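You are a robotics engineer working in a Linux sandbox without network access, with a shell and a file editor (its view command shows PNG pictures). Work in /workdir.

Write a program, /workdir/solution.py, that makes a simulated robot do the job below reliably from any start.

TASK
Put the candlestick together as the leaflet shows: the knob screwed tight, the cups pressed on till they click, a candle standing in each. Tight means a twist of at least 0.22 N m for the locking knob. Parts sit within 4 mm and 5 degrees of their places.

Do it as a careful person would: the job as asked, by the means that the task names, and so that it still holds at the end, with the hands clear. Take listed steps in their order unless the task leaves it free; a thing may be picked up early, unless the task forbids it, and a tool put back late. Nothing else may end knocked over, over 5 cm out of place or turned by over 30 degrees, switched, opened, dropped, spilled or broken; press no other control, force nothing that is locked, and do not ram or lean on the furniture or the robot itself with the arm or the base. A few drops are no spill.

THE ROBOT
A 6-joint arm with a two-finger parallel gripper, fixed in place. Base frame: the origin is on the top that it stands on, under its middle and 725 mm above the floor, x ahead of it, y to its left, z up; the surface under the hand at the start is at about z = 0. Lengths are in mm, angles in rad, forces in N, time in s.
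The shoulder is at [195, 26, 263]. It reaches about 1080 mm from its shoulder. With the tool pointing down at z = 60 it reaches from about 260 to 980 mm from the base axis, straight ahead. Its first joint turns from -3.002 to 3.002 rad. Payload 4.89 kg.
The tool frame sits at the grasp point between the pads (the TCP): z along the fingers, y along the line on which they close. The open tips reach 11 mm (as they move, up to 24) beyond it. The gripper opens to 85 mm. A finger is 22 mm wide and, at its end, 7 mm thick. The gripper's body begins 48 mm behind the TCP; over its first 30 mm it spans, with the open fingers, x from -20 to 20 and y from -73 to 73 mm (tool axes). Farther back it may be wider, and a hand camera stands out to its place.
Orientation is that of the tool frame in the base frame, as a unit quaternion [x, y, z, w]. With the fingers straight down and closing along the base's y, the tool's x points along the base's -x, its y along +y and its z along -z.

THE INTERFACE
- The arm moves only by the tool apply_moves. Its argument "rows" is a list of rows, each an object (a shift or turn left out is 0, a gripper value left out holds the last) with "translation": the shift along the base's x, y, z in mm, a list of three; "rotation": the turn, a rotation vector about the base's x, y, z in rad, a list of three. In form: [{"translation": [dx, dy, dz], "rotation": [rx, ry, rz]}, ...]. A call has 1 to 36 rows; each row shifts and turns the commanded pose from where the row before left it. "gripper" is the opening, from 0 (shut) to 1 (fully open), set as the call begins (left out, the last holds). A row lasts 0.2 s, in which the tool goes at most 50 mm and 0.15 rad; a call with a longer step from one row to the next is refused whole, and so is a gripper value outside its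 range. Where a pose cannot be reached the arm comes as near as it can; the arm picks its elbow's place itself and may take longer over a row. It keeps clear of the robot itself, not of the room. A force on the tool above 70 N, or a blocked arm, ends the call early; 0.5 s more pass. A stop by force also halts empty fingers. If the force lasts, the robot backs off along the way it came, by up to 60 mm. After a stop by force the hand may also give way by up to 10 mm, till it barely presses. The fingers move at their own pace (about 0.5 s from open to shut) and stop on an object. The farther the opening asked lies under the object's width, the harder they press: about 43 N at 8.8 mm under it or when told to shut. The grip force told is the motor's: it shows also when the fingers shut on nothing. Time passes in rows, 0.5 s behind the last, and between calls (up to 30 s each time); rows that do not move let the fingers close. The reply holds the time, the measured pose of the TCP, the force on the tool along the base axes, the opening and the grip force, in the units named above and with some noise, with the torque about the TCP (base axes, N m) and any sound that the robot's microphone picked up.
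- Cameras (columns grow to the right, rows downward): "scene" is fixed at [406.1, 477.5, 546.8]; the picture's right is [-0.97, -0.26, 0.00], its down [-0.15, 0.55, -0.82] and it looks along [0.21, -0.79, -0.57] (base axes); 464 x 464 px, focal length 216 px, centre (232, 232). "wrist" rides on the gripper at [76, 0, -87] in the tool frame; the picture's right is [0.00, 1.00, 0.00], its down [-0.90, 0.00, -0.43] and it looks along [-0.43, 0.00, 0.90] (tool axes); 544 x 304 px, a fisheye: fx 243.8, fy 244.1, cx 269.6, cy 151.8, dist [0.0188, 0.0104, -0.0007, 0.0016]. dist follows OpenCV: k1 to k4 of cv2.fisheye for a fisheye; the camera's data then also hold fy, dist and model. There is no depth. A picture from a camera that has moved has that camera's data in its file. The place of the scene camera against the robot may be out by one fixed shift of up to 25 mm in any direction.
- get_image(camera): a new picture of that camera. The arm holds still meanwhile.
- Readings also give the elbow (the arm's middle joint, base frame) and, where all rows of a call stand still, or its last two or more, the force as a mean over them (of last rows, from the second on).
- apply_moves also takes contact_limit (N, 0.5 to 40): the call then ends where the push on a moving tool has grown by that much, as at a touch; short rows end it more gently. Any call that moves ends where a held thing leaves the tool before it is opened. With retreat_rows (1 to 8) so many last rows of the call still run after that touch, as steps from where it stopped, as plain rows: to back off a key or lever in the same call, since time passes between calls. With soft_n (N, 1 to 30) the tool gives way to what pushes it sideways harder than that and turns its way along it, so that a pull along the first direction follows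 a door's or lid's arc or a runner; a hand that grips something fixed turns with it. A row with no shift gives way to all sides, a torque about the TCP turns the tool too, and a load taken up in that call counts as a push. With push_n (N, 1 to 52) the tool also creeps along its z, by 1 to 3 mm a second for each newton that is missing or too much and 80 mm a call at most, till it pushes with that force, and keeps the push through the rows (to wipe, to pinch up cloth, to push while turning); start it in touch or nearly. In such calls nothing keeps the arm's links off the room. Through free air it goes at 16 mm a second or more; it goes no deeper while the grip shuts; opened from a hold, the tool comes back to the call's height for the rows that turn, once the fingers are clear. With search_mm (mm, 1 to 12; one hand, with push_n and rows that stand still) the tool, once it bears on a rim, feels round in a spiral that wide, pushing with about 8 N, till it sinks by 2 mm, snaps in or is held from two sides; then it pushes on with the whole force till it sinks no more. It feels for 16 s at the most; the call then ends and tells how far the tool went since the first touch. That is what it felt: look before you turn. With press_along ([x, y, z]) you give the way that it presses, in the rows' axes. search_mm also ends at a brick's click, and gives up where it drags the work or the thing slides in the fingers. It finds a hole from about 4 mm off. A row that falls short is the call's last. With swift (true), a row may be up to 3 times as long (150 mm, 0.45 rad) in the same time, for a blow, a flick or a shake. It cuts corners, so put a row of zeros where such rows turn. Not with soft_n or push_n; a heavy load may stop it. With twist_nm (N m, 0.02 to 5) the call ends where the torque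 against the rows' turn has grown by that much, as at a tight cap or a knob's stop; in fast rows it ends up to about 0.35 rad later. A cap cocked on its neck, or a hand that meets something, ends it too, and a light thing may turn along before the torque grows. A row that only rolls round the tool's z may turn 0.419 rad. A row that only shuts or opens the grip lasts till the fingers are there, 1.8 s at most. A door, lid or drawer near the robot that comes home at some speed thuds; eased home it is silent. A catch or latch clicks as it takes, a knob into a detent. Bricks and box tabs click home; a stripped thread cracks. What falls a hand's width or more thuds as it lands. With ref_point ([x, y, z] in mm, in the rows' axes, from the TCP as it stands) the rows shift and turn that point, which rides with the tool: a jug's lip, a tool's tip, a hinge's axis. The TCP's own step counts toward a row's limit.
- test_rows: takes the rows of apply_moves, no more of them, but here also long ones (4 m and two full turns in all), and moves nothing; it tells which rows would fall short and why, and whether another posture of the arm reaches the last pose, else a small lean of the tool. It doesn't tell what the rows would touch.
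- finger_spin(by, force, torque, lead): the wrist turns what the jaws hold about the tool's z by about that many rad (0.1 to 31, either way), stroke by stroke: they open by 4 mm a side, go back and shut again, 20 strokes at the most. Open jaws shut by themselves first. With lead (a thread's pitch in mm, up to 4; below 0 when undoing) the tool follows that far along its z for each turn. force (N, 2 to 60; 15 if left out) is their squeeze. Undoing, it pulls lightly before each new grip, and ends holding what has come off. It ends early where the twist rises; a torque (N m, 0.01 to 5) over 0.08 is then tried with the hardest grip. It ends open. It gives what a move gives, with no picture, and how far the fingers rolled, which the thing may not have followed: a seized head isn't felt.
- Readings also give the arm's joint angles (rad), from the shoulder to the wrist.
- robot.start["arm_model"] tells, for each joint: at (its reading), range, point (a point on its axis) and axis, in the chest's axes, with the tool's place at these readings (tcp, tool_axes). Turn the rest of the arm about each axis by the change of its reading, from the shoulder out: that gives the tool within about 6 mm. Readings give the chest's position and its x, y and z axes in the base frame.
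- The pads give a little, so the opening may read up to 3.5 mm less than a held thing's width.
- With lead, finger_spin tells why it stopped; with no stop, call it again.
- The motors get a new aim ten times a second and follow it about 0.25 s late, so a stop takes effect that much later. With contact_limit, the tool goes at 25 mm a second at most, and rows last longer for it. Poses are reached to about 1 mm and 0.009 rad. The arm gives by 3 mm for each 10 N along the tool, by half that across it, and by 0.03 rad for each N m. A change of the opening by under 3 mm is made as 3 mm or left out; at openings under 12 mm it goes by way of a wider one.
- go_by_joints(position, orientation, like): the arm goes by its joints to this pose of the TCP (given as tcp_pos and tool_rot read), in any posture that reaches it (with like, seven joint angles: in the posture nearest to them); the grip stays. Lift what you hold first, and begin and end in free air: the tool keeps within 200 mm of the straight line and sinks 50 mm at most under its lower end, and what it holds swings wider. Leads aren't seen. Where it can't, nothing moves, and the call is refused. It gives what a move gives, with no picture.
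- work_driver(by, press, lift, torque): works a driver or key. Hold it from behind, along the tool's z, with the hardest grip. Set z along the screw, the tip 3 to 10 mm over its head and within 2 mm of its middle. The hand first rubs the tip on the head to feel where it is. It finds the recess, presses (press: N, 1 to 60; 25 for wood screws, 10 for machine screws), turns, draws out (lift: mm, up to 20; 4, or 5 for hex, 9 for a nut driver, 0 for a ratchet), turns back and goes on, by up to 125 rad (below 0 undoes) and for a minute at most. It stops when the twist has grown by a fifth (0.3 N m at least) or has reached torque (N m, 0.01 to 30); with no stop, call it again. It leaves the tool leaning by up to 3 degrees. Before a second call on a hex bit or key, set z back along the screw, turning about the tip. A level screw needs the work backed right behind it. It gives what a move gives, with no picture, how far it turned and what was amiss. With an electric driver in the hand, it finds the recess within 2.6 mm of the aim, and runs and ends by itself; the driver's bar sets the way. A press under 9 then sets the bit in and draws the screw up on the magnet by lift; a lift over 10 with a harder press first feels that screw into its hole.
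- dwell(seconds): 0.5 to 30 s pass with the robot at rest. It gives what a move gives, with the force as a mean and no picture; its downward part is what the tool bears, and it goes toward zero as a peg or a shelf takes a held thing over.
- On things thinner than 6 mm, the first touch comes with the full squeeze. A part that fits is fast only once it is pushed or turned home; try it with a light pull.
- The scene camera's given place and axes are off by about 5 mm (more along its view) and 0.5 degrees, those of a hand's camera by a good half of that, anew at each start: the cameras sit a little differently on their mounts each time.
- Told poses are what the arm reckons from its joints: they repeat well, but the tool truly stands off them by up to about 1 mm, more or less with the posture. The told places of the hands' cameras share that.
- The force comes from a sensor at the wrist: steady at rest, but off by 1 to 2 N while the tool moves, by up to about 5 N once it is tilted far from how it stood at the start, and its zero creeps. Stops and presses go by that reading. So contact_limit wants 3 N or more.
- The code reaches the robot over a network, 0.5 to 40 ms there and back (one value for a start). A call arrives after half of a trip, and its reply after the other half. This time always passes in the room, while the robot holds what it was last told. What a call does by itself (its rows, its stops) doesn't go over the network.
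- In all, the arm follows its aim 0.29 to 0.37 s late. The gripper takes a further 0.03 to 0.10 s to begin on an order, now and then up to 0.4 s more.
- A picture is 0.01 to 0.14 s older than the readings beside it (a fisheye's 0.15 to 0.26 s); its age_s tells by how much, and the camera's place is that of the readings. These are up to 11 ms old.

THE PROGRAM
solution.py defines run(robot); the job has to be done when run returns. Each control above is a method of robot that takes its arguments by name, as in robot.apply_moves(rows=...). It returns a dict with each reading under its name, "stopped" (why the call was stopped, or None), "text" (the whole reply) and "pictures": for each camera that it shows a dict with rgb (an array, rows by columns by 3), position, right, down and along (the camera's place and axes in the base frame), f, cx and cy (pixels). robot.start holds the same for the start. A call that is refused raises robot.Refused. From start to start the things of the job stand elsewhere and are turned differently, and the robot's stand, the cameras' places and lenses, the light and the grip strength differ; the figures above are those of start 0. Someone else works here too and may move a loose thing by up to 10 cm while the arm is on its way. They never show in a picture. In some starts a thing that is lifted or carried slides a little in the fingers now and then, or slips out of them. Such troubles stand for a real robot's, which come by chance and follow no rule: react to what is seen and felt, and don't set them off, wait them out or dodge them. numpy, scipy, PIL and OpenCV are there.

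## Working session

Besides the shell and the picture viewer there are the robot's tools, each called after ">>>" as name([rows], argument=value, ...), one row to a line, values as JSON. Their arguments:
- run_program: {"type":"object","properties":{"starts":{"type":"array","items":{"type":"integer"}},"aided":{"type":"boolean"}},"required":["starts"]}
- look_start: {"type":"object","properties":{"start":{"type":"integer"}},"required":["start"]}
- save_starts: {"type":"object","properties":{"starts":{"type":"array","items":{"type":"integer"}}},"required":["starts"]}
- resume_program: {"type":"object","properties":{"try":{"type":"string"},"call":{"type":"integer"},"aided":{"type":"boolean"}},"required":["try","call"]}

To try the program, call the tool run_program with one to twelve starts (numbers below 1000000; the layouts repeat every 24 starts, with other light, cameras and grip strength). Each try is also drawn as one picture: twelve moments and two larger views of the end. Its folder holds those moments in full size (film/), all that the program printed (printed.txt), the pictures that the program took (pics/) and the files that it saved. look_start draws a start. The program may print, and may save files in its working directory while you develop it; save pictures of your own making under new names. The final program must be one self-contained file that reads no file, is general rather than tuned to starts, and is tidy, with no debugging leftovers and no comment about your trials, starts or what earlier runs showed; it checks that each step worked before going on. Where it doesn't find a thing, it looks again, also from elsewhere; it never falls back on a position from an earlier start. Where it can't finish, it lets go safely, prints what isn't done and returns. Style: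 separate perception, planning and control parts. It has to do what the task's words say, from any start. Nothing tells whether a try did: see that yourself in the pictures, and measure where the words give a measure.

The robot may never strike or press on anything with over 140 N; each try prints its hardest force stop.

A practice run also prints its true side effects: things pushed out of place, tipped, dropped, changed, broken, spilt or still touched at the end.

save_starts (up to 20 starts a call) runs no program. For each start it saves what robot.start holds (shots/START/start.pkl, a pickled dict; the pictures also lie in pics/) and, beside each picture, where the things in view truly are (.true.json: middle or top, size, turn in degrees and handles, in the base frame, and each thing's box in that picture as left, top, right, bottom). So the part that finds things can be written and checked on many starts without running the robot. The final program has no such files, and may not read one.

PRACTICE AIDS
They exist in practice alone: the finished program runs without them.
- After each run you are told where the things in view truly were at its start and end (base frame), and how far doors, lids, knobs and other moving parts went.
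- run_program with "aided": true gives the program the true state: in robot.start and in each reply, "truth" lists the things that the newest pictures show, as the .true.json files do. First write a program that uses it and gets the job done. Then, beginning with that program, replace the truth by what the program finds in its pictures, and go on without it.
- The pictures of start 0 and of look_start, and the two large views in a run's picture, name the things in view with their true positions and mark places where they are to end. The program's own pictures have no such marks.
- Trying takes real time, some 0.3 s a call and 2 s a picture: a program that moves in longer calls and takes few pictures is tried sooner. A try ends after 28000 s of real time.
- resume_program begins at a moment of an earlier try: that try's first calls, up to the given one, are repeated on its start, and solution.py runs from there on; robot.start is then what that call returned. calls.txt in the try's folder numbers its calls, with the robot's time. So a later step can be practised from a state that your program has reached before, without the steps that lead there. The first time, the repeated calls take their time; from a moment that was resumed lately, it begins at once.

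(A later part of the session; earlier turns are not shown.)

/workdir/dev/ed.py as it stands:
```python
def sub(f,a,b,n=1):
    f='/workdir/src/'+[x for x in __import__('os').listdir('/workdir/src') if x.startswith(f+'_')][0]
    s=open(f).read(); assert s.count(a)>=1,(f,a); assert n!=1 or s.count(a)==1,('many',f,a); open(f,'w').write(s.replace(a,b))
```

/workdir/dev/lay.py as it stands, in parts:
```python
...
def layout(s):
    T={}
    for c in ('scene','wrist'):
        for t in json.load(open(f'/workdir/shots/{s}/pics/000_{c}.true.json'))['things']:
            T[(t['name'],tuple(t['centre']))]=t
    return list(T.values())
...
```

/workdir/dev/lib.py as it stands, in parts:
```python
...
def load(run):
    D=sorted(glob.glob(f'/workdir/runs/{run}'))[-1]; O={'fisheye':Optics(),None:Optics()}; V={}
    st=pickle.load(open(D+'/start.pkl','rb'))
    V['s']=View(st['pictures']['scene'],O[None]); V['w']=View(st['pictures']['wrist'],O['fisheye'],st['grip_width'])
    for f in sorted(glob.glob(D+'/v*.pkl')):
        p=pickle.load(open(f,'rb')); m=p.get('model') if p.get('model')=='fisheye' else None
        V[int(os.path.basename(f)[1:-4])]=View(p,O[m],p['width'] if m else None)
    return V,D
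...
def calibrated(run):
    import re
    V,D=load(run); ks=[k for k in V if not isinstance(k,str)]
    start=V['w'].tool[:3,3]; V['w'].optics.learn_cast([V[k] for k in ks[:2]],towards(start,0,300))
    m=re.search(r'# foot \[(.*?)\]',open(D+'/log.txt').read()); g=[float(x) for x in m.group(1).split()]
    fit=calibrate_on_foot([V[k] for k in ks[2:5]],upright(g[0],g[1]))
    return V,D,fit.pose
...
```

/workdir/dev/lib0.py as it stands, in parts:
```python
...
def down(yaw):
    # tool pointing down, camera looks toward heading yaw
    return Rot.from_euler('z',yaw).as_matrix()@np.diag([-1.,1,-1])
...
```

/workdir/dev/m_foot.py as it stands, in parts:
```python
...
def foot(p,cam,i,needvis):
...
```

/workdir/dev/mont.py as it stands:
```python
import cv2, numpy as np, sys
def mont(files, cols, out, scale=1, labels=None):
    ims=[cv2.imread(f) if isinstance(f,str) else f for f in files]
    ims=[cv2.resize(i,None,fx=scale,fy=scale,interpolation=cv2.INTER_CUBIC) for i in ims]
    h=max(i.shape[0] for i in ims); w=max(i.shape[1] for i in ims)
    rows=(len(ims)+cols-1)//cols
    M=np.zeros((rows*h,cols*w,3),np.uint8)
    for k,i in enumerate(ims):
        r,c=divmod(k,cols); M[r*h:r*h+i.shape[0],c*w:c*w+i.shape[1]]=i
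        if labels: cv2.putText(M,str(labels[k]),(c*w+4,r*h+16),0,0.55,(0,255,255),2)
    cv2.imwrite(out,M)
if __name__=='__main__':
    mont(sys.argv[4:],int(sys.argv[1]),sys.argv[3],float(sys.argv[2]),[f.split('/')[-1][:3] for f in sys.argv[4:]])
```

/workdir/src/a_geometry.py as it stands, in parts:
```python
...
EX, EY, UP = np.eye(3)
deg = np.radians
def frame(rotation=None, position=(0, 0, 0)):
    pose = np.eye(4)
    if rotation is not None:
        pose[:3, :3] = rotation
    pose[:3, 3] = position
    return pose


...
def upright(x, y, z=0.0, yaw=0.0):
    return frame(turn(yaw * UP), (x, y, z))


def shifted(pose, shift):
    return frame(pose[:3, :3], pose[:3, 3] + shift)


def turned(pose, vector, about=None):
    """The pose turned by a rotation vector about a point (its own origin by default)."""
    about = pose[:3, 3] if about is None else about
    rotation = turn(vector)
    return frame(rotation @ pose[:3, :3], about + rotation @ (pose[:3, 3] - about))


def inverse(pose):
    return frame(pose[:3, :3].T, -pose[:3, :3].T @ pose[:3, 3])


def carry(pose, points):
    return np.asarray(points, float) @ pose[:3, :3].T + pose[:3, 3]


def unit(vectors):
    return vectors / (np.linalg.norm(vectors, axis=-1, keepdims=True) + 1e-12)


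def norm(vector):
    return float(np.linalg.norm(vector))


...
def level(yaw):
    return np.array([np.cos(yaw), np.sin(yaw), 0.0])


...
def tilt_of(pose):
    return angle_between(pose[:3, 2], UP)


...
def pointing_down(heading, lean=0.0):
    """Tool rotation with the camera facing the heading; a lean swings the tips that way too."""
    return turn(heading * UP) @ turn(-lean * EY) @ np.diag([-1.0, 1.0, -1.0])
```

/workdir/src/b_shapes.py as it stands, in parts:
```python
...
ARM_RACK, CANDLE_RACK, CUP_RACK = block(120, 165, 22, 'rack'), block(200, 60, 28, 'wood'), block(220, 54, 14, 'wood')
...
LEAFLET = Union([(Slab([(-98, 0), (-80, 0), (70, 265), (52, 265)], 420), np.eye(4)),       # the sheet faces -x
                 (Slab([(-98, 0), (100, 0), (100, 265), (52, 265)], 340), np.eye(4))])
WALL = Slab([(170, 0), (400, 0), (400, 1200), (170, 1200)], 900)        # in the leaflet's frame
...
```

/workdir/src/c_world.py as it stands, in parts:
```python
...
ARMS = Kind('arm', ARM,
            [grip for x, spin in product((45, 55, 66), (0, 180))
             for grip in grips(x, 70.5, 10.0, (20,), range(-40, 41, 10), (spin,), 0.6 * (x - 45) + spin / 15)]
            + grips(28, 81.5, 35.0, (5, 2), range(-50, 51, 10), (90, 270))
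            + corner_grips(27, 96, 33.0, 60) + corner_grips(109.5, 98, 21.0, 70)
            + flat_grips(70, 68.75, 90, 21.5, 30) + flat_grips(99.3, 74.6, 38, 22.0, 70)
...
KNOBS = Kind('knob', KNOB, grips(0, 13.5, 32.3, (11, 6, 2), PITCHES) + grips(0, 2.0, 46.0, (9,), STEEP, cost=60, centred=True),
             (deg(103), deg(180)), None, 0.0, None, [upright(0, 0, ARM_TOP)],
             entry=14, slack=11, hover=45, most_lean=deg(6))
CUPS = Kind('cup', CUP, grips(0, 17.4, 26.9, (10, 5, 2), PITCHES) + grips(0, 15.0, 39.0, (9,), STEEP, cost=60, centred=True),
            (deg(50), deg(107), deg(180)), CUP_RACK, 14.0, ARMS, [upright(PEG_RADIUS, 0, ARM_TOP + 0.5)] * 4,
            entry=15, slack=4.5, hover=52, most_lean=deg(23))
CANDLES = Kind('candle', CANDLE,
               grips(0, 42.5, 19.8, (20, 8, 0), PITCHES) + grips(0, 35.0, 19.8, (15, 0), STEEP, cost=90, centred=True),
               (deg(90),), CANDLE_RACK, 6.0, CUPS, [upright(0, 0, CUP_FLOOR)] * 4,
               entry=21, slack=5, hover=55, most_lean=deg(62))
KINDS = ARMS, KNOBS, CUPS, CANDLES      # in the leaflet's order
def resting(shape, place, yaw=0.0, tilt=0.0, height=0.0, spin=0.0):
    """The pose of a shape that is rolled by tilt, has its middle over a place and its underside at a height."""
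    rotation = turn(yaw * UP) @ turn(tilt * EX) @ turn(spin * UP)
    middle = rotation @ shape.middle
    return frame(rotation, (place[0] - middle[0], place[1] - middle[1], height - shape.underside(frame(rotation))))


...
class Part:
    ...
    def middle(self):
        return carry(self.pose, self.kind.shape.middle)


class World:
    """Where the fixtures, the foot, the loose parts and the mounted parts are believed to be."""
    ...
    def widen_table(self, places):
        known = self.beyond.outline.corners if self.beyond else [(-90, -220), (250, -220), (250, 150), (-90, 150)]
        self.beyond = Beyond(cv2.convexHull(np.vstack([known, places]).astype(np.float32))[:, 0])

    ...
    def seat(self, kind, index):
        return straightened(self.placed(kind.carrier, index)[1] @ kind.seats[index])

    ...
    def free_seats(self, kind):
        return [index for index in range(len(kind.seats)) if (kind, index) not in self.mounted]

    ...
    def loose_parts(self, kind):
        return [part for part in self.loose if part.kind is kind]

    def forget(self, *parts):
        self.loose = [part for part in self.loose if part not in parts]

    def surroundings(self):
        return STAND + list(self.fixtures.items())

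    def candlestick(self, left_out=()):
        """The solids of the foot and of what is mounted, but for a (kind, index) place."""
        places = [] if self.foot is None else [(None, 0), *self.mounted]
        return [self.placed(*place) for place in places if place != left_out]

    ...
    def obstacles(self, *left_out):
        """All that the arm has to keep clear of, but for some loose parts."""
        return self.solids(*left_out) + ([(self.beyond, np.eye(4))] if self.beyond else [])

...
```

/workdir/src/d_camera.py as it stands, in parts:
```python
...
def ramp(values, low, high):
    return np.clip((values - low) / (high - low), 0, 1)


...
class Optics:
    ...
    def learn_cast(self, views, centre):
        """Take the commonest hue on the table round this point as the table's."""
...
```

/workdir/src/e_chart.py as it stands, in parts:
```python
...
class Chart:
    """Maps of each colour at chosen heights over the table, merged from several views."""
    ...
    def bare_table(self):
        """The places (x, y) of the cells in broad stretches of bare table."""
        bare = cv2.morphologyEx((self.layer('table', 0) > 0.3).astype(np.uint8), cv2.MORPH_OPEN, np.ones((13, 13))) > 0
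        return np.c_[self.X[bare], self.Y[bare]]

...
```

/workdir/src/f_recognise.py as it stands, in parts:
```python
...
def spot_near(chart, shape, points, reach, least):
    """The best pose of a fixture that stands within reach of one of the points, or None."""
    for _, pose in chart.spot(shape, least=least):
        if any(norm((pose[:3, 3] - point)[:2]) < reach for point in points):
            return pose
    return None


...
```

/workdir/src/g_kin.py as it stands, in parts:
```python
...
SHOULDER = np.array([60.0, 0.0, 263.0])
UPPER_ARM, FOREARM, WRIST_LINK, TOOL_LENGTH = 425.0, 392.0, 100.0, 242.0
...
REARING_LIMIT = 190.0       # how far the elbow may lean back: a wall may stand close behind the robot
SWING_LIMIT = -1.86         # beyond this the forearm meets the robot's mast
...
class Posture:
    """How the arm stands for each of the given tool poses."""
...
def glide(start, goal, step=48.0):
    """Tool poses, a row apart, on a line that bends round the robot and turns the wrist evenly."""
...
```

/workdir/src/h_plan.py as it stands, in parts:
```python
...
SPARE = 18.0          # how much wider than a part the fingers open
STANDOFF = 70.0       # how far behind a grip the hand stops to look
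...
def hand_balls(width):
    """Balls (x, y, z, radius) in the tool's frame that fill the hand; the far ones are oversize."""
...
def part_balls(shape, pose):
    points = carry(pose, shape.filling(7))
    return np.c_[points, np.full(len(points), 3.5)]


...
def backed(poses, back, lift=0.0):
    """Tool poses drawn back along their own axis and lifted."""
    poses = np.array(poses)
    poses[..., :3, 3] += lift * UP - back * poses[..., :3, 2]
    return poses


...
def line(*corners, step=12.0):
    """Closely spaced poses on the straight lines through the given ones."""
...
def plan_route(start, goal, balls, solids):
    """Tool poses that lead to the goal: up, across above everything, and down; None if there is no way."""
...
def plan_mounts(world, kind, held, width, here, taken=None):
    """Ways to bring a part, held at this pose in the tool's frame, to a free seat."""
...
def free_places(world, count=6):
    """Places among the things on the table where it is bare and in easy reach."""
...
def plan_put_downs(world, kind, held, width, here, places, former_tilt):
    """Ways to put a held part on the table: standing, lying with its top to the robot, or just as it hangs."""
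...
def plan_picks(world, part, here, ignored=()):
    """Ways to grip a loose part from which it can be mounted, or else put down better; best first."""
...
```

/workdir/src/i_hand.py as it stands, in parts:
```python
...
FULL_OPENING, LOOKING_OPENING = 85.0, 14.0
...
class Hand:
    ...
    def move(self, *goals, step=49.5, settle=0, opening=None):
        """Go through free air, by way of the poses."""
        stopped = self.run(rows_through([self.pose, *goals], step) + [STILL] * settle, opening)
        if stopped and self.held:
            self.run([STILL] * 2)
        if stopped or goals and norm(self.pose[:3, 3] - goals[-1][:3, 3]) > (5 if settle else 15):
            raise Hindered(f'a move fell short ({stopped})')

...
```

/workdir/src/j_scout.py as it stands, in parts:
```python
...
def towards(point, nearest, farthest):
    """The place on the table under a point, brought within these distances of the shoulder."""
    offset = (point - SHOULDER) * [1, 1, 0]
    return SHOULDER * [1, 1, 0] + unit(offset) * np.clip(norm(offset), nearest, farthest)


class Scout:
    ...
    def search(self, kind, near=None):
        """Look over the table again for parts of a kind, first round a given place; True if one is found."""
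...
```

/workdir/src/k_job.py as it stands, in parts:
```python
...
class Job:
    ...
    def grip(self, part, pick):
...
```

```bash
cd /workdir; cp -r src bak/src_f; cat dev/t12.py; echo ------; cat dev/t27.py; echo -----; cat dev/lay.py; cat dev/ed.py; nproc
```

```text
from lib import *
KN={'candlestick arm':ARMS,'taper candle':CANDLES,'locking knob':KNOBS,'candle cup':CUPS}
class FakeChart:
    X,Y=Chart.X,Chart.Y
    def layer(s,*a): return np.ones(s.X.shape,np.float32)
def world_of(s):
    T=layout(s); w=World(); w.chart=FakeChart()
    R=glob.glob(f'/workdir/runs/01[12]_start{s}')
    if R: T=pickle.load(open(R[0]+'/truth.pkl','rb'))
    for t in T:
        n=t['name']; c=t['centre']; y=deg(t['yaw'])
        if n in KN:
            k=KN[n]
            if t['tilt']<3: w.loose.append(Part(k,resting(k.shape,c,y*bool(k.shape.period),0,t['foot_top_z'][0])))
            else: w.loose.append(Part(k,pickle.load(open(f'/tmp/any_{os.path.basename(R[0])}_{t["tilt"]}.pkl','rb'))))
        elif 'foot' in n: w.foot=upright(*c[:2],0,y)
        elif n=='leaflet': L=upright(*c[:2],0,y+np.pi/2); w.fixtures.update({LEAFLET:L,WALL:L})
        elif n=='arm holder': w.holders[ARM_RACK]=upright(*c[:2],0,y+np.pi/2)
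        elif n=='cup holder': w.holders[CUP_RACK]=upright(*c[:2],0,y)
        elif n=='candle holder': w.holders[CANDLE_RACK]=upright(*c[:2],0,y)
    w.widen_airspace(np.array([np.array(t['centre'][:2])+200*level(a)[:2] for t in T for a in np.arange(0,6.2,.5)]))
    return w
if __name__=='__main__':
  for s in map(int,sys.argv[1:]):
    w=world_of(s); here=frame(pointing_down(0),(450,-200,300)); out=[]; RR=[]; t0=time.time()
    for k in KINDS:
        out.append(k.name+':')
        for p in sorted([p for p in w.loose if p.kind is k],key=lambda p:norm(p.middle-w.foot[:3,3])):
            P=plan_picks(w,p,here)
            if not P: out.append(f'NONE{p.middle.round()}T{np.degrees(tilt_of(p.pose)):.0f}'); continue
            n=next((n for n,b in enumerate(P[:40]) if (r:=plan_route(here,backed(b.tool,STANDOFF),hand_balls(round(b.grip.width+SPARE)),w.solids()))),-1)
            b=P[n]; w.loose.remove(p); M=plan_mounts(w,k,inverse(b.grip.pose),b.grip.width,b.tool)
            if r: RR.append(Posture(np.array(r)).rearing.max())
            o=f'{b.cost:.0f}'+(f'{b.grip.family[1:3]}' if b.grip.family[2] else '')+('R' if b.grip.family[3]==180 else '')+(f'#{n}' if n else '')
            if tilt_of(p.pose)>.1: o+=f'T{np.degrees(tilt_of(p.pose)):.0f}lean{180-np.degrees(tilt_of(b.tool)):.0f}'
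            if not M:
                M=plan_put_downs(w,k,inverse(b.grip.pose),b.grip.width,b.tool,free_places(w),tilt_of(p.pose)); o+=f'->down{np.degrees(tilt_of(M[0].tool@inverse(b.grip.pose))):.0f}'
            balls=np.vstack([hand_balls(round(b.grip.width)),part_balls(k.shape,inverse(b.grip.pose))])
            n=next((n for n,m in enumerate(M[:40]) if (r:=plan_route(backed(b.tool,40,b.lift),backed(m.tool,0,k.hover),balls,w.solids()))),-1)
            if r: RR.append(Posture(np.array(r)).rearing.max())
            o+=f'@{n}' if n else ''; M=M[n:]
            out.append(o); here=backed(M[0].tool,STANDOFF)
            i=M[0].index if M[0].index is not None else w.free_seats(k)[0]
            w.mounted[k,i]=inverse(w.foot)@w.seat(k,i)
        for i in w.free_seats(k): w.mounted[k,i]=inverse(w.foot)@w.seat(k,i)
    print(s,' '.join(out),f'{time.time()-t0:.0f}s rear',np.sort(RR)[-3:].round())
------
from lib import *
import re
ims=[]
for run in sys.argv[2:]:
    V,D,foot=calibrated(run); ks=[k for k in V if not isinstance(k,str)]
    w=World(); w.foot=foot
    first=[V['s'],V['w']]; views=[V[k] for k in ks[:2]]
    start=towards(V[ks[0]].tool[:3,3],400,430)
    first[0].optics.learn_cast(first[:1], towards(start, 0, 300))
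    log=open(D+'/log.txt').read()
    m=re.findall(r'# leaflet \(\[(.*?)\] (.*?)\)',log)[-1]; L=upright(*map(float,m[0].split()),0,deg(float(m[1])))
    w.fixtures.update({LEAFLET:L,WALL:L})
    w.widen_airspace(Chart(first+views,w.surroundings()).bare_table()); A0=w.airspace
    ch=Chart([V[k] for k in ks[:8]],w.surroundings()+w.candlestick()); bt=ch.bare_table(); w.widen_airspace(bt); A1=w.airspace
    P=[(int(n),frame(Rotation.from_quat(eval(r)).as_matrix(),eval(p))) for n,p,r in re.findall(r'\[(\d+)\] t=.*? p=(\[.*?\]) R=(\[.*?\])',log)]
    def over(A,pose):
        pts=np.vstack([Posture(pose).housings,(pose@CAMERA_MOUNT)[:3,3]]); return (A.distance(pts[:,0],pts[:,1])+[68,68,68,30]).max()
    o0=[round(over(A0,p)) for n,p in P if n<=ks[7]]; o1=sorted([(round(over(A1,p)),n) for n,p in P if n>ks[7]])[::-1]
    print(run,o0,o1[:4],flush=True)
    im=cv2.cvtColor((np.sqrt(ch.layer('table',0))*200).astype(np.uint8),cv2.COLOR_GRAY2BGR)
    px=lambda q:np.round((np.asarray(q)[...,:2]-[-350,-1150])/5).astype(np.int32)
    cv2.polylines(im,[px(A0.corners)],True,(255,0,0)); cv2.polylines(im,[px(A1.corners)],True,(0,255,0))
    cv2.polylines(im,[px(carry(L,[(170,-450,0),(170,450,0)]))],False,(0,255,255))
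    for n,p in P:
        for h in Posture(p).housings: cv2.circle(im,px(h).tolist(),1,(0,0,255),-1)
    im=im[::-1].copy(); cv2.putText(im,run[-3:],(2,12),0,0.4,(0,255,255)); ims.append(im)
pickle.dump(ims,open(f'/tmp/air{sys.argv[1]}.pkl','wb'))
-----
import json,pickle,numpy as np
def layout(s):
    T={}
    for c in ('scene','wrist'):
        for t in json.load(open(f'/workdir/shots/{s}/pics/000_{c}.true.json'))['things']:
            T[(t['name'],tuple(t['centre']))]=t
    return list(T.values())
if __name__=='__main__':
  for s in range(24):
    T=layout(s); st=pickle.load(open(f'shots/{s}/start.pkl','rb'))
    g=lambda n:[t for t in T if n in t['name']]
    f=lambda L:' '.join(f"({t['centre'][0]:.0f},{t['centre'][1]:.0f})"+(f"T{t['tilt']}" if t['tilt']>3 else '') for t in L)
    m=lambda L:(f"{len(L)}@({np.mean([t['centre'][0] for t in L]):.0f},{np.mean([t['centre'][1] for t in L]):.0f})y{L[0]['yaw']:.0f}" if L else '-')
    print(s,'tcp',[round(x) for x in st['tcp_pos']],'F',f(g('foot')),'A',m(g(' arm')),'C',m(g('taper')),'K',f(g('knob')),'cups',f(g('cup')),'cam',np.round(st['pictures']['scene']['position']).astype(int).tolist(), {t['name'] for t in T}-{'candlestick foot','candlestick arm','taper candle','candle cup','locking knob'} or '')
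def sub(f,a,b,n=1):
    f='/workdir/src/'+[x for x in __import__('os').listdir('/workdir/src') if x.startswith(f+'_')][0]
    s=open(f).read(); assert s.count(a)>=1,(f,a); assert n!=1 or s.count(a)==1,('many',f,a); open(f,'w').write(s.replace(a,b))
2
```

```bash
cd /workdir/dev; python3 - <<'E'
from ed import sub
sub('g','''REARING_LIMIT = 190.0       # how far the elbow may lean back: a wall may stand close behind the robot
''','''ELBOW_SIDE, ELBOW_RADIUS = 209.0, 58.0      # the outer face of the elbow
LEFT_LIMIT, REAR_LIMIT = 226.0, -160.0      # a wall may stand right by the robot's stand, so the elbow stays over it
''')
sub('g','''        self.rearing = -UPPER_ARM * np.cos(np.arctan2(rise, forward) + np.arccos(np.clip(cosine, -1, 1)))
''','''        leaning = UPPER_ARM * np.cos(np.arctan2(rise, forward) + np.arccos(np.clip(cosine, -1, 1)))
        elbow = SHOULDER + (np.minimum(leaning, ELBOW_RADIUS) - ELBOW_RADIUS)[..., None] * ahead
        self.elbow_room = np.minimum(LEFT_LIMIT - (elbow + ELBOW_SIDE * left)[..., 1], elbow[..., 0] - REAR_LIMIT)
''')
sub('g','''& (self.rearing < REARING_LIMIT) & (self.swing > SWING_LIMIT))
        self.easy = self.reachable & (self.rearing < REARING_LIMIT - 70) & (self.swing > SWING_LIMIT + 0.04)
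''','''& (self.elbow_room > 0) & (self.swing > SWING_LIMIT))
        self.easy = self.reachable & (self.elbow_room > 6) & (self.swing > SWING_LIMIT + 0.04)
''')
sub('g','''def glide(start, goal, step=48.0):
    """Tool poses, a row apart, on a line that bends round the robot and turns the wrist evenly."""''','''def glide(start, goal, bulge, step=48.0):
    """Tool poses, a row apart, on a line that bends round the robot, by a bulge more than it must."""''')
sub('g','''wrist += unit(outward) * np.maximum(lack, 0)''','''wrist += unit(outward) * (np.maximum(lack, 0) + bulge * np.sin(np.pi * share))''')
sub('h','''        across = up and down and glide(up[-1], down[-1])
        if across and Posture(np.array(across)).reachable[2:].all():
''','''        glides = (glide(up[-1], down[-1], bulge) for bulge in (0, 40, 90) if up and down)
        across = next((poses for poses in glides if Posture(np.array(poses)).reachable.all()), None)
        if across:
''')
sub('h','''12 * ramp(posture.rearing, 40, REARING_LIMIT)''','''12 * ramp(posture.elbow_room, 15, 0)''')
sub('j','''        self.hand.move(*[shifted(turned(pose, share * angle * UP, SHOULDER), min(3 * share, 1) * lift * UP)
                         for share in np.linspace(0, 1, 7)[1:]], opening=LOOKING_OPENING)
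''','''        poses = [shifted(turned(pose, share * angle * UP, SHOULDER), min(3 * share, 1) * lift * UP)
                 for share in np.linspace(0, 1, 7)[1:]]
        self.hand.move(*map(within_reach, poses), opening=LOOKING_OPENING)
''')
sub('j','''            if parts and kind.holder:
                pose = spot_near(chart, kind.holder, [part.middle for part in parts], 500 if kind is CUPS else 100, 0.3)
''','''            standing = [part.middle for part in parts if tilt_of(part.pose) < 0.3]
            if standing and kind.holder and kind.holder not in world.holders:
                pose = spot_near(chart, kind.holder, standing, 500 if kind is CUPS else 100, 0.3)
''')
sub('k','''            world.forget(part)
            world.loose.append(part)
            part.sure = False
''','''            world.forget(part)
            if world.loose_parts(part.kind):      # its turn comes again; if it is the last, the table is searched anew
                world.loose.append(Part(part.kind, part.pose, sure=False))
''')
E
cat > t32.py <<'E'
from lib import *
import collections
KN={'candlestick arm':ARMS,'taper candle':CANDLES,'locking knob':KNOBS,'candle cup':CUPS}
class FakeChart:
    X,Y=Chart.X,Chart.Y
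    def layer(s,*a): return np.ones(s.X.shape,np.float32)
def truth_of(l):
    T=[]
    for d in glob.glob('/workdir/shots/*'):
        s=int(os.path.basename(d))
        if s%24==l:
            for t in layout(s):
                if not any(u['name']==t['name'] and norm(np.array(u['centre'])-t['centre'])<15 for u in T): T.append(t)
    return T
def world_of(l):
    T=truth_of(l); w=World(); w.chart=FakeChart()
    for t in T:
        n=t['name']; c=t['centre']; y=deg(t['yaw'])
        if n in KN:
            k=KN[n]
            if t['tilt']<3: w.loose.append(Part(k,resting(k.shape,c,y*bool(k.shape.period),0,t['foot_top_z'][0])))
        elif 'foot' in n: w.foot=upright(*c[:2],0,y)
        elif n=='leaflet': L=upright(*c[:2],0,y+np.pi/2); w.fixtures.update({LEAFLET:L,WALL:L})
        elif n=='arm holder': w.holders[ARM_RACK]=upright(*c[:2],0,y+np.pi/2)
        elif n=='cup holder': w.holders[CUP_RACK]=upright(*c[:2],0,y)
        elif n=='candle holder': w.holders[CANDLE_RACK]=upright(*c[:2],0,y)
    w.widen_table(np.array([np.array(t['centre'][:2])+200*level(a)[:2] for t in T for a in np.arange(0,6.2,.5)]))
    return w
def room(a,r): 
    return Posture(np.array(line(a,*r))).elbow_room.min()
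if __name__=='__main__':
  for s in map(int,sys.argv[1:]):
    w=world_of(s); here=frame(pointing_down(0),(450,-200,300)); out=[]; RR=[]; t0=time.time()
    if w.foot is None: print(s,'no foot'); continue
    for k in KINDS:
        out.append(k.name+':')
        for p in sorted([p for p in w.loose if p.kind is k],key=lambda p:norm(p.middle-w.foot[:3,3])):
            P=plan_picks(w,p,here)
            if not P: out.append(f'NONE{p.middle.round()}T{np.degrees(tilt_of(p.pose)):.0f}'); continue
            n=next((n for n,b in enumerate(P[:40]) if (r:=plan_route(here,backed(b.tool,STANDOFF),hand_balls(round(b.grip.width+SPARE)),w.obstacles()))),-1)
            b=P[n]; w.loose.remove(p); M=plan_mounts(w,k,inverse(b.grip.pose),b.grip.width,b.tool)
            if r: RR.append(room(here,r))
            o=f'{b.cost:.0f}'+(f'{b.grip.family[1:3]}' if b.grip.family[2] else '')+('R' if b.grip.family[3]==180 else '')+(f'#{n}' if n else '')
            if not M:
                M=plan_put_downs(w,k,inverse(b.grip.pose),b.grip.width,b.tool,free_places(w),tilt_of(p.pose)); o+=f'->down{np.degrees(tilt_of(M[0].tool@inverse(b.grip.pose))):.0f}'
            balls=np.vstack([hand_balls(round(b.grip.width)),part_balls(k.shape,inverse(b.grip.pose))])
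            n=next((n for n,m in enumerate(M[:40]) if (r:=plan_route(backed(b.tool,40,b.lift),backed(m.tool,0,k.hover),balls,w.obstacles()))),-1)
            if r: RR.append(room(backed(b.tool,40,b.lift),r))
            o+=f'@{n}' if n else ''; M=M[n:]
            out.append(o); here=backed(M[0].tool,STANDOFF)
            i=M[0].index if M[0].index is not None else w.free_seats(k)[0]
            w.mounted[k,i]=inverse(w.foot)@w.seat(k,i)
        for i in w.free_seats(k): w.mounted[k,i]=inverse(w.foot)@w.seat(k,i)
    print(s,' '.join(out),f'{time.time()-t0:.0f}s room',np.sort(RR)[:3].round(),flush=True)
E
export OMP_NUM_THREADS=1 OPENBLAS_NUM_THREADS=1; (python3 t32.py $(seq 0 11) > /tmp/a.txt 2>&1 &) ; python3 t32.py $(seq 12 23) > /tmp/b.txt 2>&1; sleep 15; cat /tmp/a.txt /tmp/b.txt
```

```text
0 arm: 16 25 41(20, -30) 84(20, -20)->down0 knob: 61->down0 cup: 0 2 16(10, -20) 61->down0 candle: 0 0 21(20, -30) 24(20, -40) 30s room [-2.  0.  1.]
1 arm: 16 13 16 17 knob: 77(11, 20)->down0 cup: 1 1 83(10, -30)->down0 candle: 1 0 6 29(20, -20) 21s room [1. 1. 2.]
2 arm: 15 13 17 19 knob: 0 cup: 3 1 2 3 candle: 8 2 0 0 21s room [ 4. 35. 35.]
3 arm: 15 16 19 33(20, -10) knob: 6 cup: 1 1 2 6 candle: 1 1 1 1 19s room [-4.  3.  3.]
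4 arm: 16 23 29(20, -10) 58(20, 10)R knob: 2 cup: 12(10, -10) 2 1 candle: 2 0 0 18(20, -30) 21s room [-2. -0.  0.]
5 arm: 14 16 28 42(20, 10)R knob: 70(11, -10)->down0 cup: 1 1 6 candle: 2 1 0 0 22s room [-4.  0.  1.]
6 arm: 13 12 16 14 knob: 0 cup: 1 2 15(10, -20) candle: 1 0 0 0 26s room [-1.  0.  1.]
7 arm: 14 16 19 29 knob: 6 cup: 12(10, -10) 1 4 3 candle: 1 0 0 0 25s room [1. 1. 3.]
8 arm: 19 16 19 25 knob: 0 cup: 3 1 2 13(10, -10) candle: 1 0 0 0 21s room [ 4. 19. 28.]
9 arm: 15 15 16 19 knob: 0 cup: 1 17(10, -20) 14(10, -10) 19(10, 20) candle: 0 0 0 15(20, 20) 27s room [0. 0. 1.]
10 arm: 12 15 62->down0 60->down0 knob: 61->down0 cup: 3 12(10, -10) candle: 0 10(20, -10) 20(20, -30) 31(20, -50) 34s room [1. 3. 3.]
11 arm: 15 12 16 17 knob: 0 cup: 16(10, -10) 19(10, 20) 1 5 candle: 33(20, 20) 4 0 0 21s room [4. 5. 7.]
12 arm: 15 12 18 25R knob: 3 cup: 4 86(10, -30)->down0 0 82(10, -30)->down0 candle: 0 0 0 12(20, -10) 22s room [-2.  1.  1.]
13 arm: 25(20, -10) 26(20, -10) 30(20, -10) 23 knob: 6 cup: 5 2 1 17(10, -10) candle: 0 0 2 14(20, -20) 22s room [0. 1. 2.]
14 arm: 15 16 20 31 knob: 7 cup: 4 1 5 24(10, 20) candle: 2 0 1 14(20, 20) 25s room [0. 2. 3.]
15 arm: 18 16 19 24 knob: 1 cup: 1 1 12(10, -10) 8 candle: 0 0 0 10(20, 10) 25s room [4. 7. 9.]
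16 arm: 13 16 20 25 knob: 89(11, -30)->down0 cup: 1 2 13(10, -10) 25(10, 20) candle: 3 0 11(20, -10) 19(20, -30) 32s room [0. 1. 1.]
17 arm: 11 12 14 34R knob: 77(11, -20)->down0 cup: 17(10, -10) 6 4 4 candle: 2 0 3 10(20, -10) 25s room [0. 2. 2.]
18 arm: 13 12 15 14 knob: 8 cup: 15(10, 20) 1 5 5 candle: 0 0 0 0 30s room [ 4. 14. 18.]
19 arm: 16 16 19 22 knob: 0 cup: 16(10, 20) 2 18(10, -20) 15(10, -10) candle: 0 0 0 0 29s room [ 4.  8. 28.]
20 arm: 18 16 19 24 knob: 0 cup: 2 1 7 3 candle: 1 0 0 0 27s room [2. 2. 4.]
21 arm: 14 16 31(20, -10) 41(20, -20) knob: 78(11, -10)->down0 cup: 1 11(10, -10) 3 4 candle: 1 1 1 10(20, 10) 23s room [-1.  0.  2.]
22 arm: 14 13 17 24R knob: 1 cup: 3 1 12(10, 10) 21(10, -10) candle: 0 0 0 0 28s room [2. 3. 3.]
23 arm: 15 16 19 31 knob: 20 cup: 1 2 1 18(10, 10) candle: 3 0 0 0 28s room [0. 3. 3.]
```

```bash
cd /workdir/dev; sed 's#/workdir/src/#/workdir/bak/src_f/#' lib.py > lib_old.py; sed 's/from lib import/from lib_old import/; s/\.elbow_room\.min()/.rearing.max()/' t32.py > t32o.py; export OMP_NUM_THREADS=1 OPENBLAS_NUM_THREADS=1; (python3 t32o.py 0 1 4 5 > /tmp/a.txt 2>&1 &) ; python3 t32o.py 10 12 16 17 21 > /tmp/b.txt 2>&1; cat /tmp/a.txt /tmp/b.txt
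```

```text
0 arm: 15 16 30(20, -10) 79(5, -30)->down0 knob: 2 cup: 0 1 2 26(10, 20) candle: 1 0 4 20(20, 20) 25s room [-74. -39. -26.]
1 arm: 16 13 16 17 knob: 77(11, 20)->down0 cup: 1 1 83(10, -30)->down0 candle: 1 0 6 29(20, -20) 20s room [-234. -233. -215.]
4 arm: 15 17 19 44R knob: 2 cup: 12(10, -10) 2 1 candle: 2 0 3 18(20, -20) 20s room [-81. -29. -11.]
5 arm: 14 16 28 42(20, 10)R knob: 70(11, -10)->down0 cup: 1 1 6 candle: 2 1 0 0 16s room [-166. -157. -145.]
10 arm: 11 12 26(20, 10) 34(20, 10) knob: 4 cup: 1 3 candle: 2 0 21(20, -30) 22(20, -20) 27s room [34. 44. 49.]
12 arm: 15 12 18 25R knob: 3 cup: 4 86(10, -30)->down0 0 82(10, -30)->down0 candle: 0 0 0 12(20, -10) 20s room [-209. -201. -189.]
16 arm: 13 16 20 25 knob: 89(11, -30)->down0 cup: 1 2 7 9 candle: 0 0 17(20, -20) 16(20, -20) 26s room [-28. -21. -12.]
17 arm: 11 12 14 34R knob: 77(11, -20)->down0 cup: 17(10, -10) 6 4 5 candle: 2 0 3 6 20s room [-129. -119.  -80.]
21 arm: 14 16 22 37(20, -10) knob: 78(11, -10)->down0 cup: 1 11(10, -10) 3 4 candle: 1 1 1 1 22s room [-139.  -87.  -71.]
```

```bash
cd /workdir; python3 - <<'E'
import re,glob,collections
R=collections.defaultdict(list)
for f in sorted(glob.glob('runs/0[2-3]*/log.txt')):
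    s=int(re.search(r'start(\d+)',f).group(1)); t=open(f).read()
    m=re.findall(r'# leaflet \(\[(.*?)\] (.*?)\)',t); g=re.search(r'# foot \[(.*?)\]',t)
    if m and g: R[s%24].append((m[-1],g.group(1)))
for k in sorted(R): print(k,R[k][-1])
E
```

```text
0 (('646.7 183.8', '47.27'), '380.0 -150.0 0.0')
1 (('-60.9 -515.7', '174.80'), '265.0 -585.0 0.0')
2 (('566.4 -579.4', '-88.48'), '535.0 -295.0 0.0')
3 (('607.9 -480.5', '3.16'), '360.0 -385.0 0.0')
4 (('586.8 -367.3', '0.30'), '290.0 -300.0 0.0')
5 (('494.6 -323.0', '0.51'), '290.0 -445.0 0.0')
6 (('753.9 -81.8', '-34.32'), '595.0 160.0 0.0')
7 (('577.8 -344.2', '-0.30'), '325.0 -365.0 0.0')
8 (('607.1 -569.1', '-88.98'), '605.0 -290.0 0.0')
9 (('550.5 -545.6', '-84.62'), '530.0 -45.0 0.0')
10 (('643.4 217.1', '43.34'), '310.0 -175.0 0.0')
11 (('621.2 -546.3', '-89.05'), '550.0 -275.0 0.0')
12 (('-22.3 -666.4', '179.49'), '195.0 -585.0 0.0')
13 (('742.4 142.5', '45.72'), '530.0 0.0 0.0')
14 (('557.8 -529.6', '0.21'), '145.0 -430.0 0.0')
15 (('373.3 -610.9', '-86.35'), '555.0 -355.0 0.0')
16 (('623.0 -292.3', '-3.69'), '315.0 -260.0 0.0')
17 (('544.4 -280.5', '8.21'), '215.0 -400.0 0.0')
18 (('572.8 -617.5', '-89.74'), '520.0 -260.0 0.0')
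19 (('537.2 -568.6', '-89.16'), '535.0 -260.0 0.0')
20 (('544.1 -559.3', '-94.92'), '600.0 -95.0 0.0')
21 (('588.4 -386.0', '-4.56'), '350.0 -345.0 0.0')
22 (('566.5 -561.2', '-89.23'), '615.0 -125.0 0.0')
23 (('574.8 -522.3', '6.30'), '265.0 -400.0 0.0')
```

```bash
cd /workdir; python3 - <<'E'
import glob,re,cv2,numpy as np
ims={}
for f in sorted(glob.glob('runs/0[2-3]*/film.png')):
    s=int(re.search(r'start(\d+)',f).group(1)); im=cv2.imread(f)
    t=im[0:200,60:260].copy(); cv2.putText(t,str(s%24),(3,195),0,0.6,(0,255,255),2); ims[s%24]=t
cv2.imwrite('view/a.png',np.vstack([np.hstack([ims[r*6+c] for c in range(6)]) for r in range(4)]))
E
```

```text
(no output)
```

View /workdir/view/a.png

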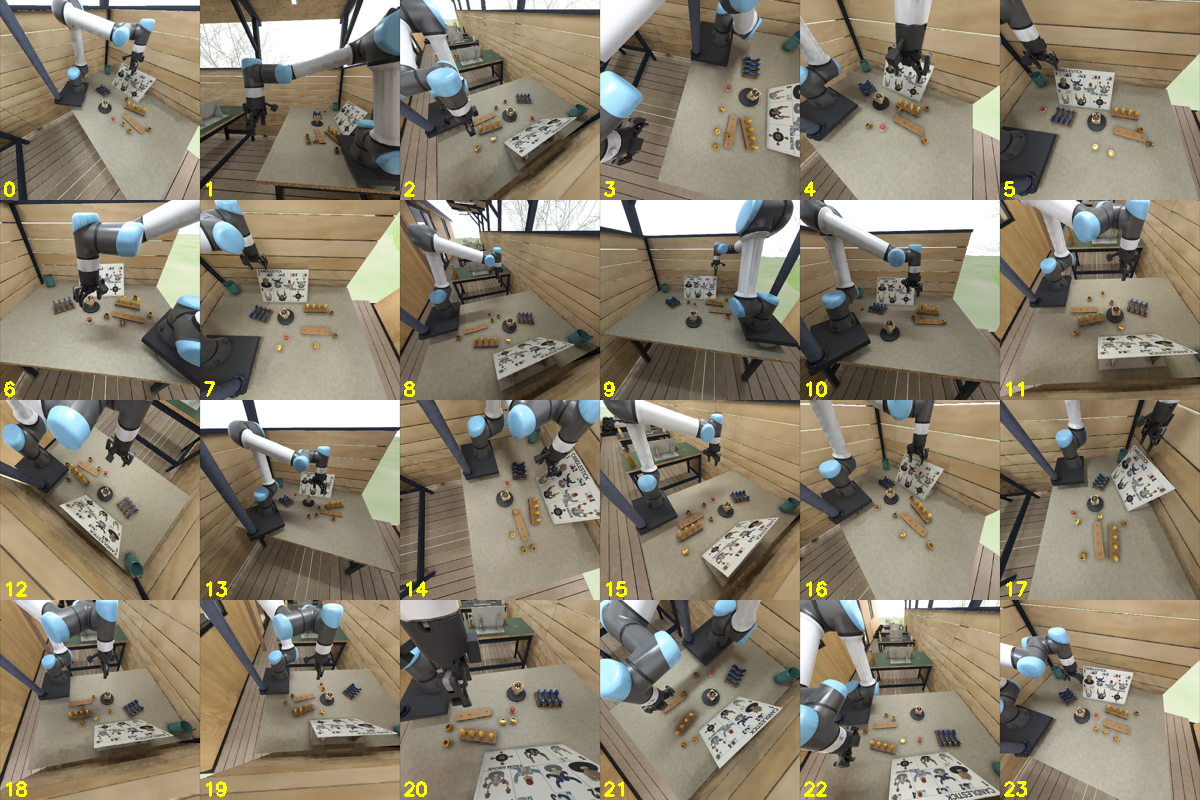

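```bash
cd /workdir/dev; cat > t33.py <<'E'
from lib import *
import re
out={}
for run in sys.argv[2:]:
    V,D,foot=calibrated(run); ks=[k for k in V if not isinstance(k,str)]
    w=World(); w.foot=foot
    first=[V['s'],V['w']]; views=[V[k] for k in ks[:2]]
    start=towards(V[ks[0]].tool[:3,3],400,430)
    first[0].optics.learn_cast(first[:1], towards(start, 0, 300))
    log=open(D+'/log.txt').read()
    m=re.findall(r'# leaflet \(\[(.*?)\] (.*?)\)',log)[-1]; L=upright(*map(float,m[0].split()),0,deg(float(m[1])))
    w.fixtures.update({LEAFLET:L,WALL:L})
    c0=Chart(first+views,w.surroundings()); c1=Chart([V[k] for k in ks[:8]],w.surroundings()+w.candlestick())
    P=[frame(Rotation.from_quat(eval(r)).as_matrix(),eval(p)) for n,p,r in re.findall(r'\[(\d+)\] t=.*? p=(\[.*?\]) R=(\[.*?\])',log)]
    out[run]=dict(L=L,l0=c0.layer('table',0),l1=c1.layer('table',0),b0=c0.bare_table(),b1=c1.bare_table(),P=P)
pickle.dump(out,open(f'/tmp/tab{sys.argv[1]}.pkl','wb'))
E
R=$(python3 - <<'E'
import glob,re,os
r={}
for f in sorted(glob.glob('/workdir/runs/0[23][0156891]_*')):
    if f[14:17]>='025' : r[int(re.search(r'start(\d+)',f).group(1))]=os.path.basename(f)
print(' '.join(r[k] for k in sorted(r,key=lambda s:s%24)))
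E
); echo $R | wc -w; A=($R); export OMP_NUM_THREADS=1 OPENBLAS_NUM_THREADS=1; (python3 t33.py a ${A[@]:0:20} > /tmp/a.txt 2>&1 &) ; python3 t33.py b ${A[@]:20} > /tmp/b.txt 2>&1; sleep 5; cat /tmp/a.txt /tmp/b.txt; ls -la /tmp/tab?.pkl
```

```text
42
-rw-r--r-- 1 agent agent 34411721 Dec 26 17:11 /tmp/taba.pkl
-rw-r--r-- 1 agent agent 38907238 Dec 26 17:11 /tmp/tabb.pkl
```

```bash
cd /workdir/dev; cat > t34.py <<'E'
from lib import *
O={**pickle.load(open('/tmp/taba.pkl','rb')),**pickle.load(open('/tmp/tabb.pkl','rb'))}
px=lambda q:np.round((np.asarray(q)[...,:2]-[-350,-1150])/5).astype(np.int32)
ims=[]
for run,d in O.items():
    im=cv2.cvtColor((np.sqrt(d['l1'])*200).astype(np.uint8),cv2.COLOR_GRAY2BGR)
    for b,c in ((d['b0'],(255,80,0)),(d['b1'],(0,255,0))):
        cv2.polylines(im,[px(cv2.convexHull(b.astype(np.float32))[:,0])],True,c)
    cv2.polylines(im,[px([(-150,-222),(150,-222),(150,222),(-150,222)])],True,(255,0,255))
    cv2.polylines(im,[px(carry(d['L'],[(170,-450,0),(170,450,0)]))],False,(0,255,255))
    im=im[::-1].copy(); s=int(run.split('start')[1]); cv2.putText(im,f'{s%24}:{s}',(2,14),0,0.5,(0,255,255)); ims.append(cv2.resize(im,None,fx=.72,fy=.72,interpolation=cv2.INTER_AREA))
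for n in range(2):
    I=ims[21*n:21*n+21]; I+=[I[0]*0]*(21-len(I))
    cv2.imwrite(f'/workdir/view/{"ab"[n]}.png',np.vstack([np.hstack(I[r*7:r*7+7]) for r in range(3)]))
E
python3 t34.py
```

```text
(no output)
```

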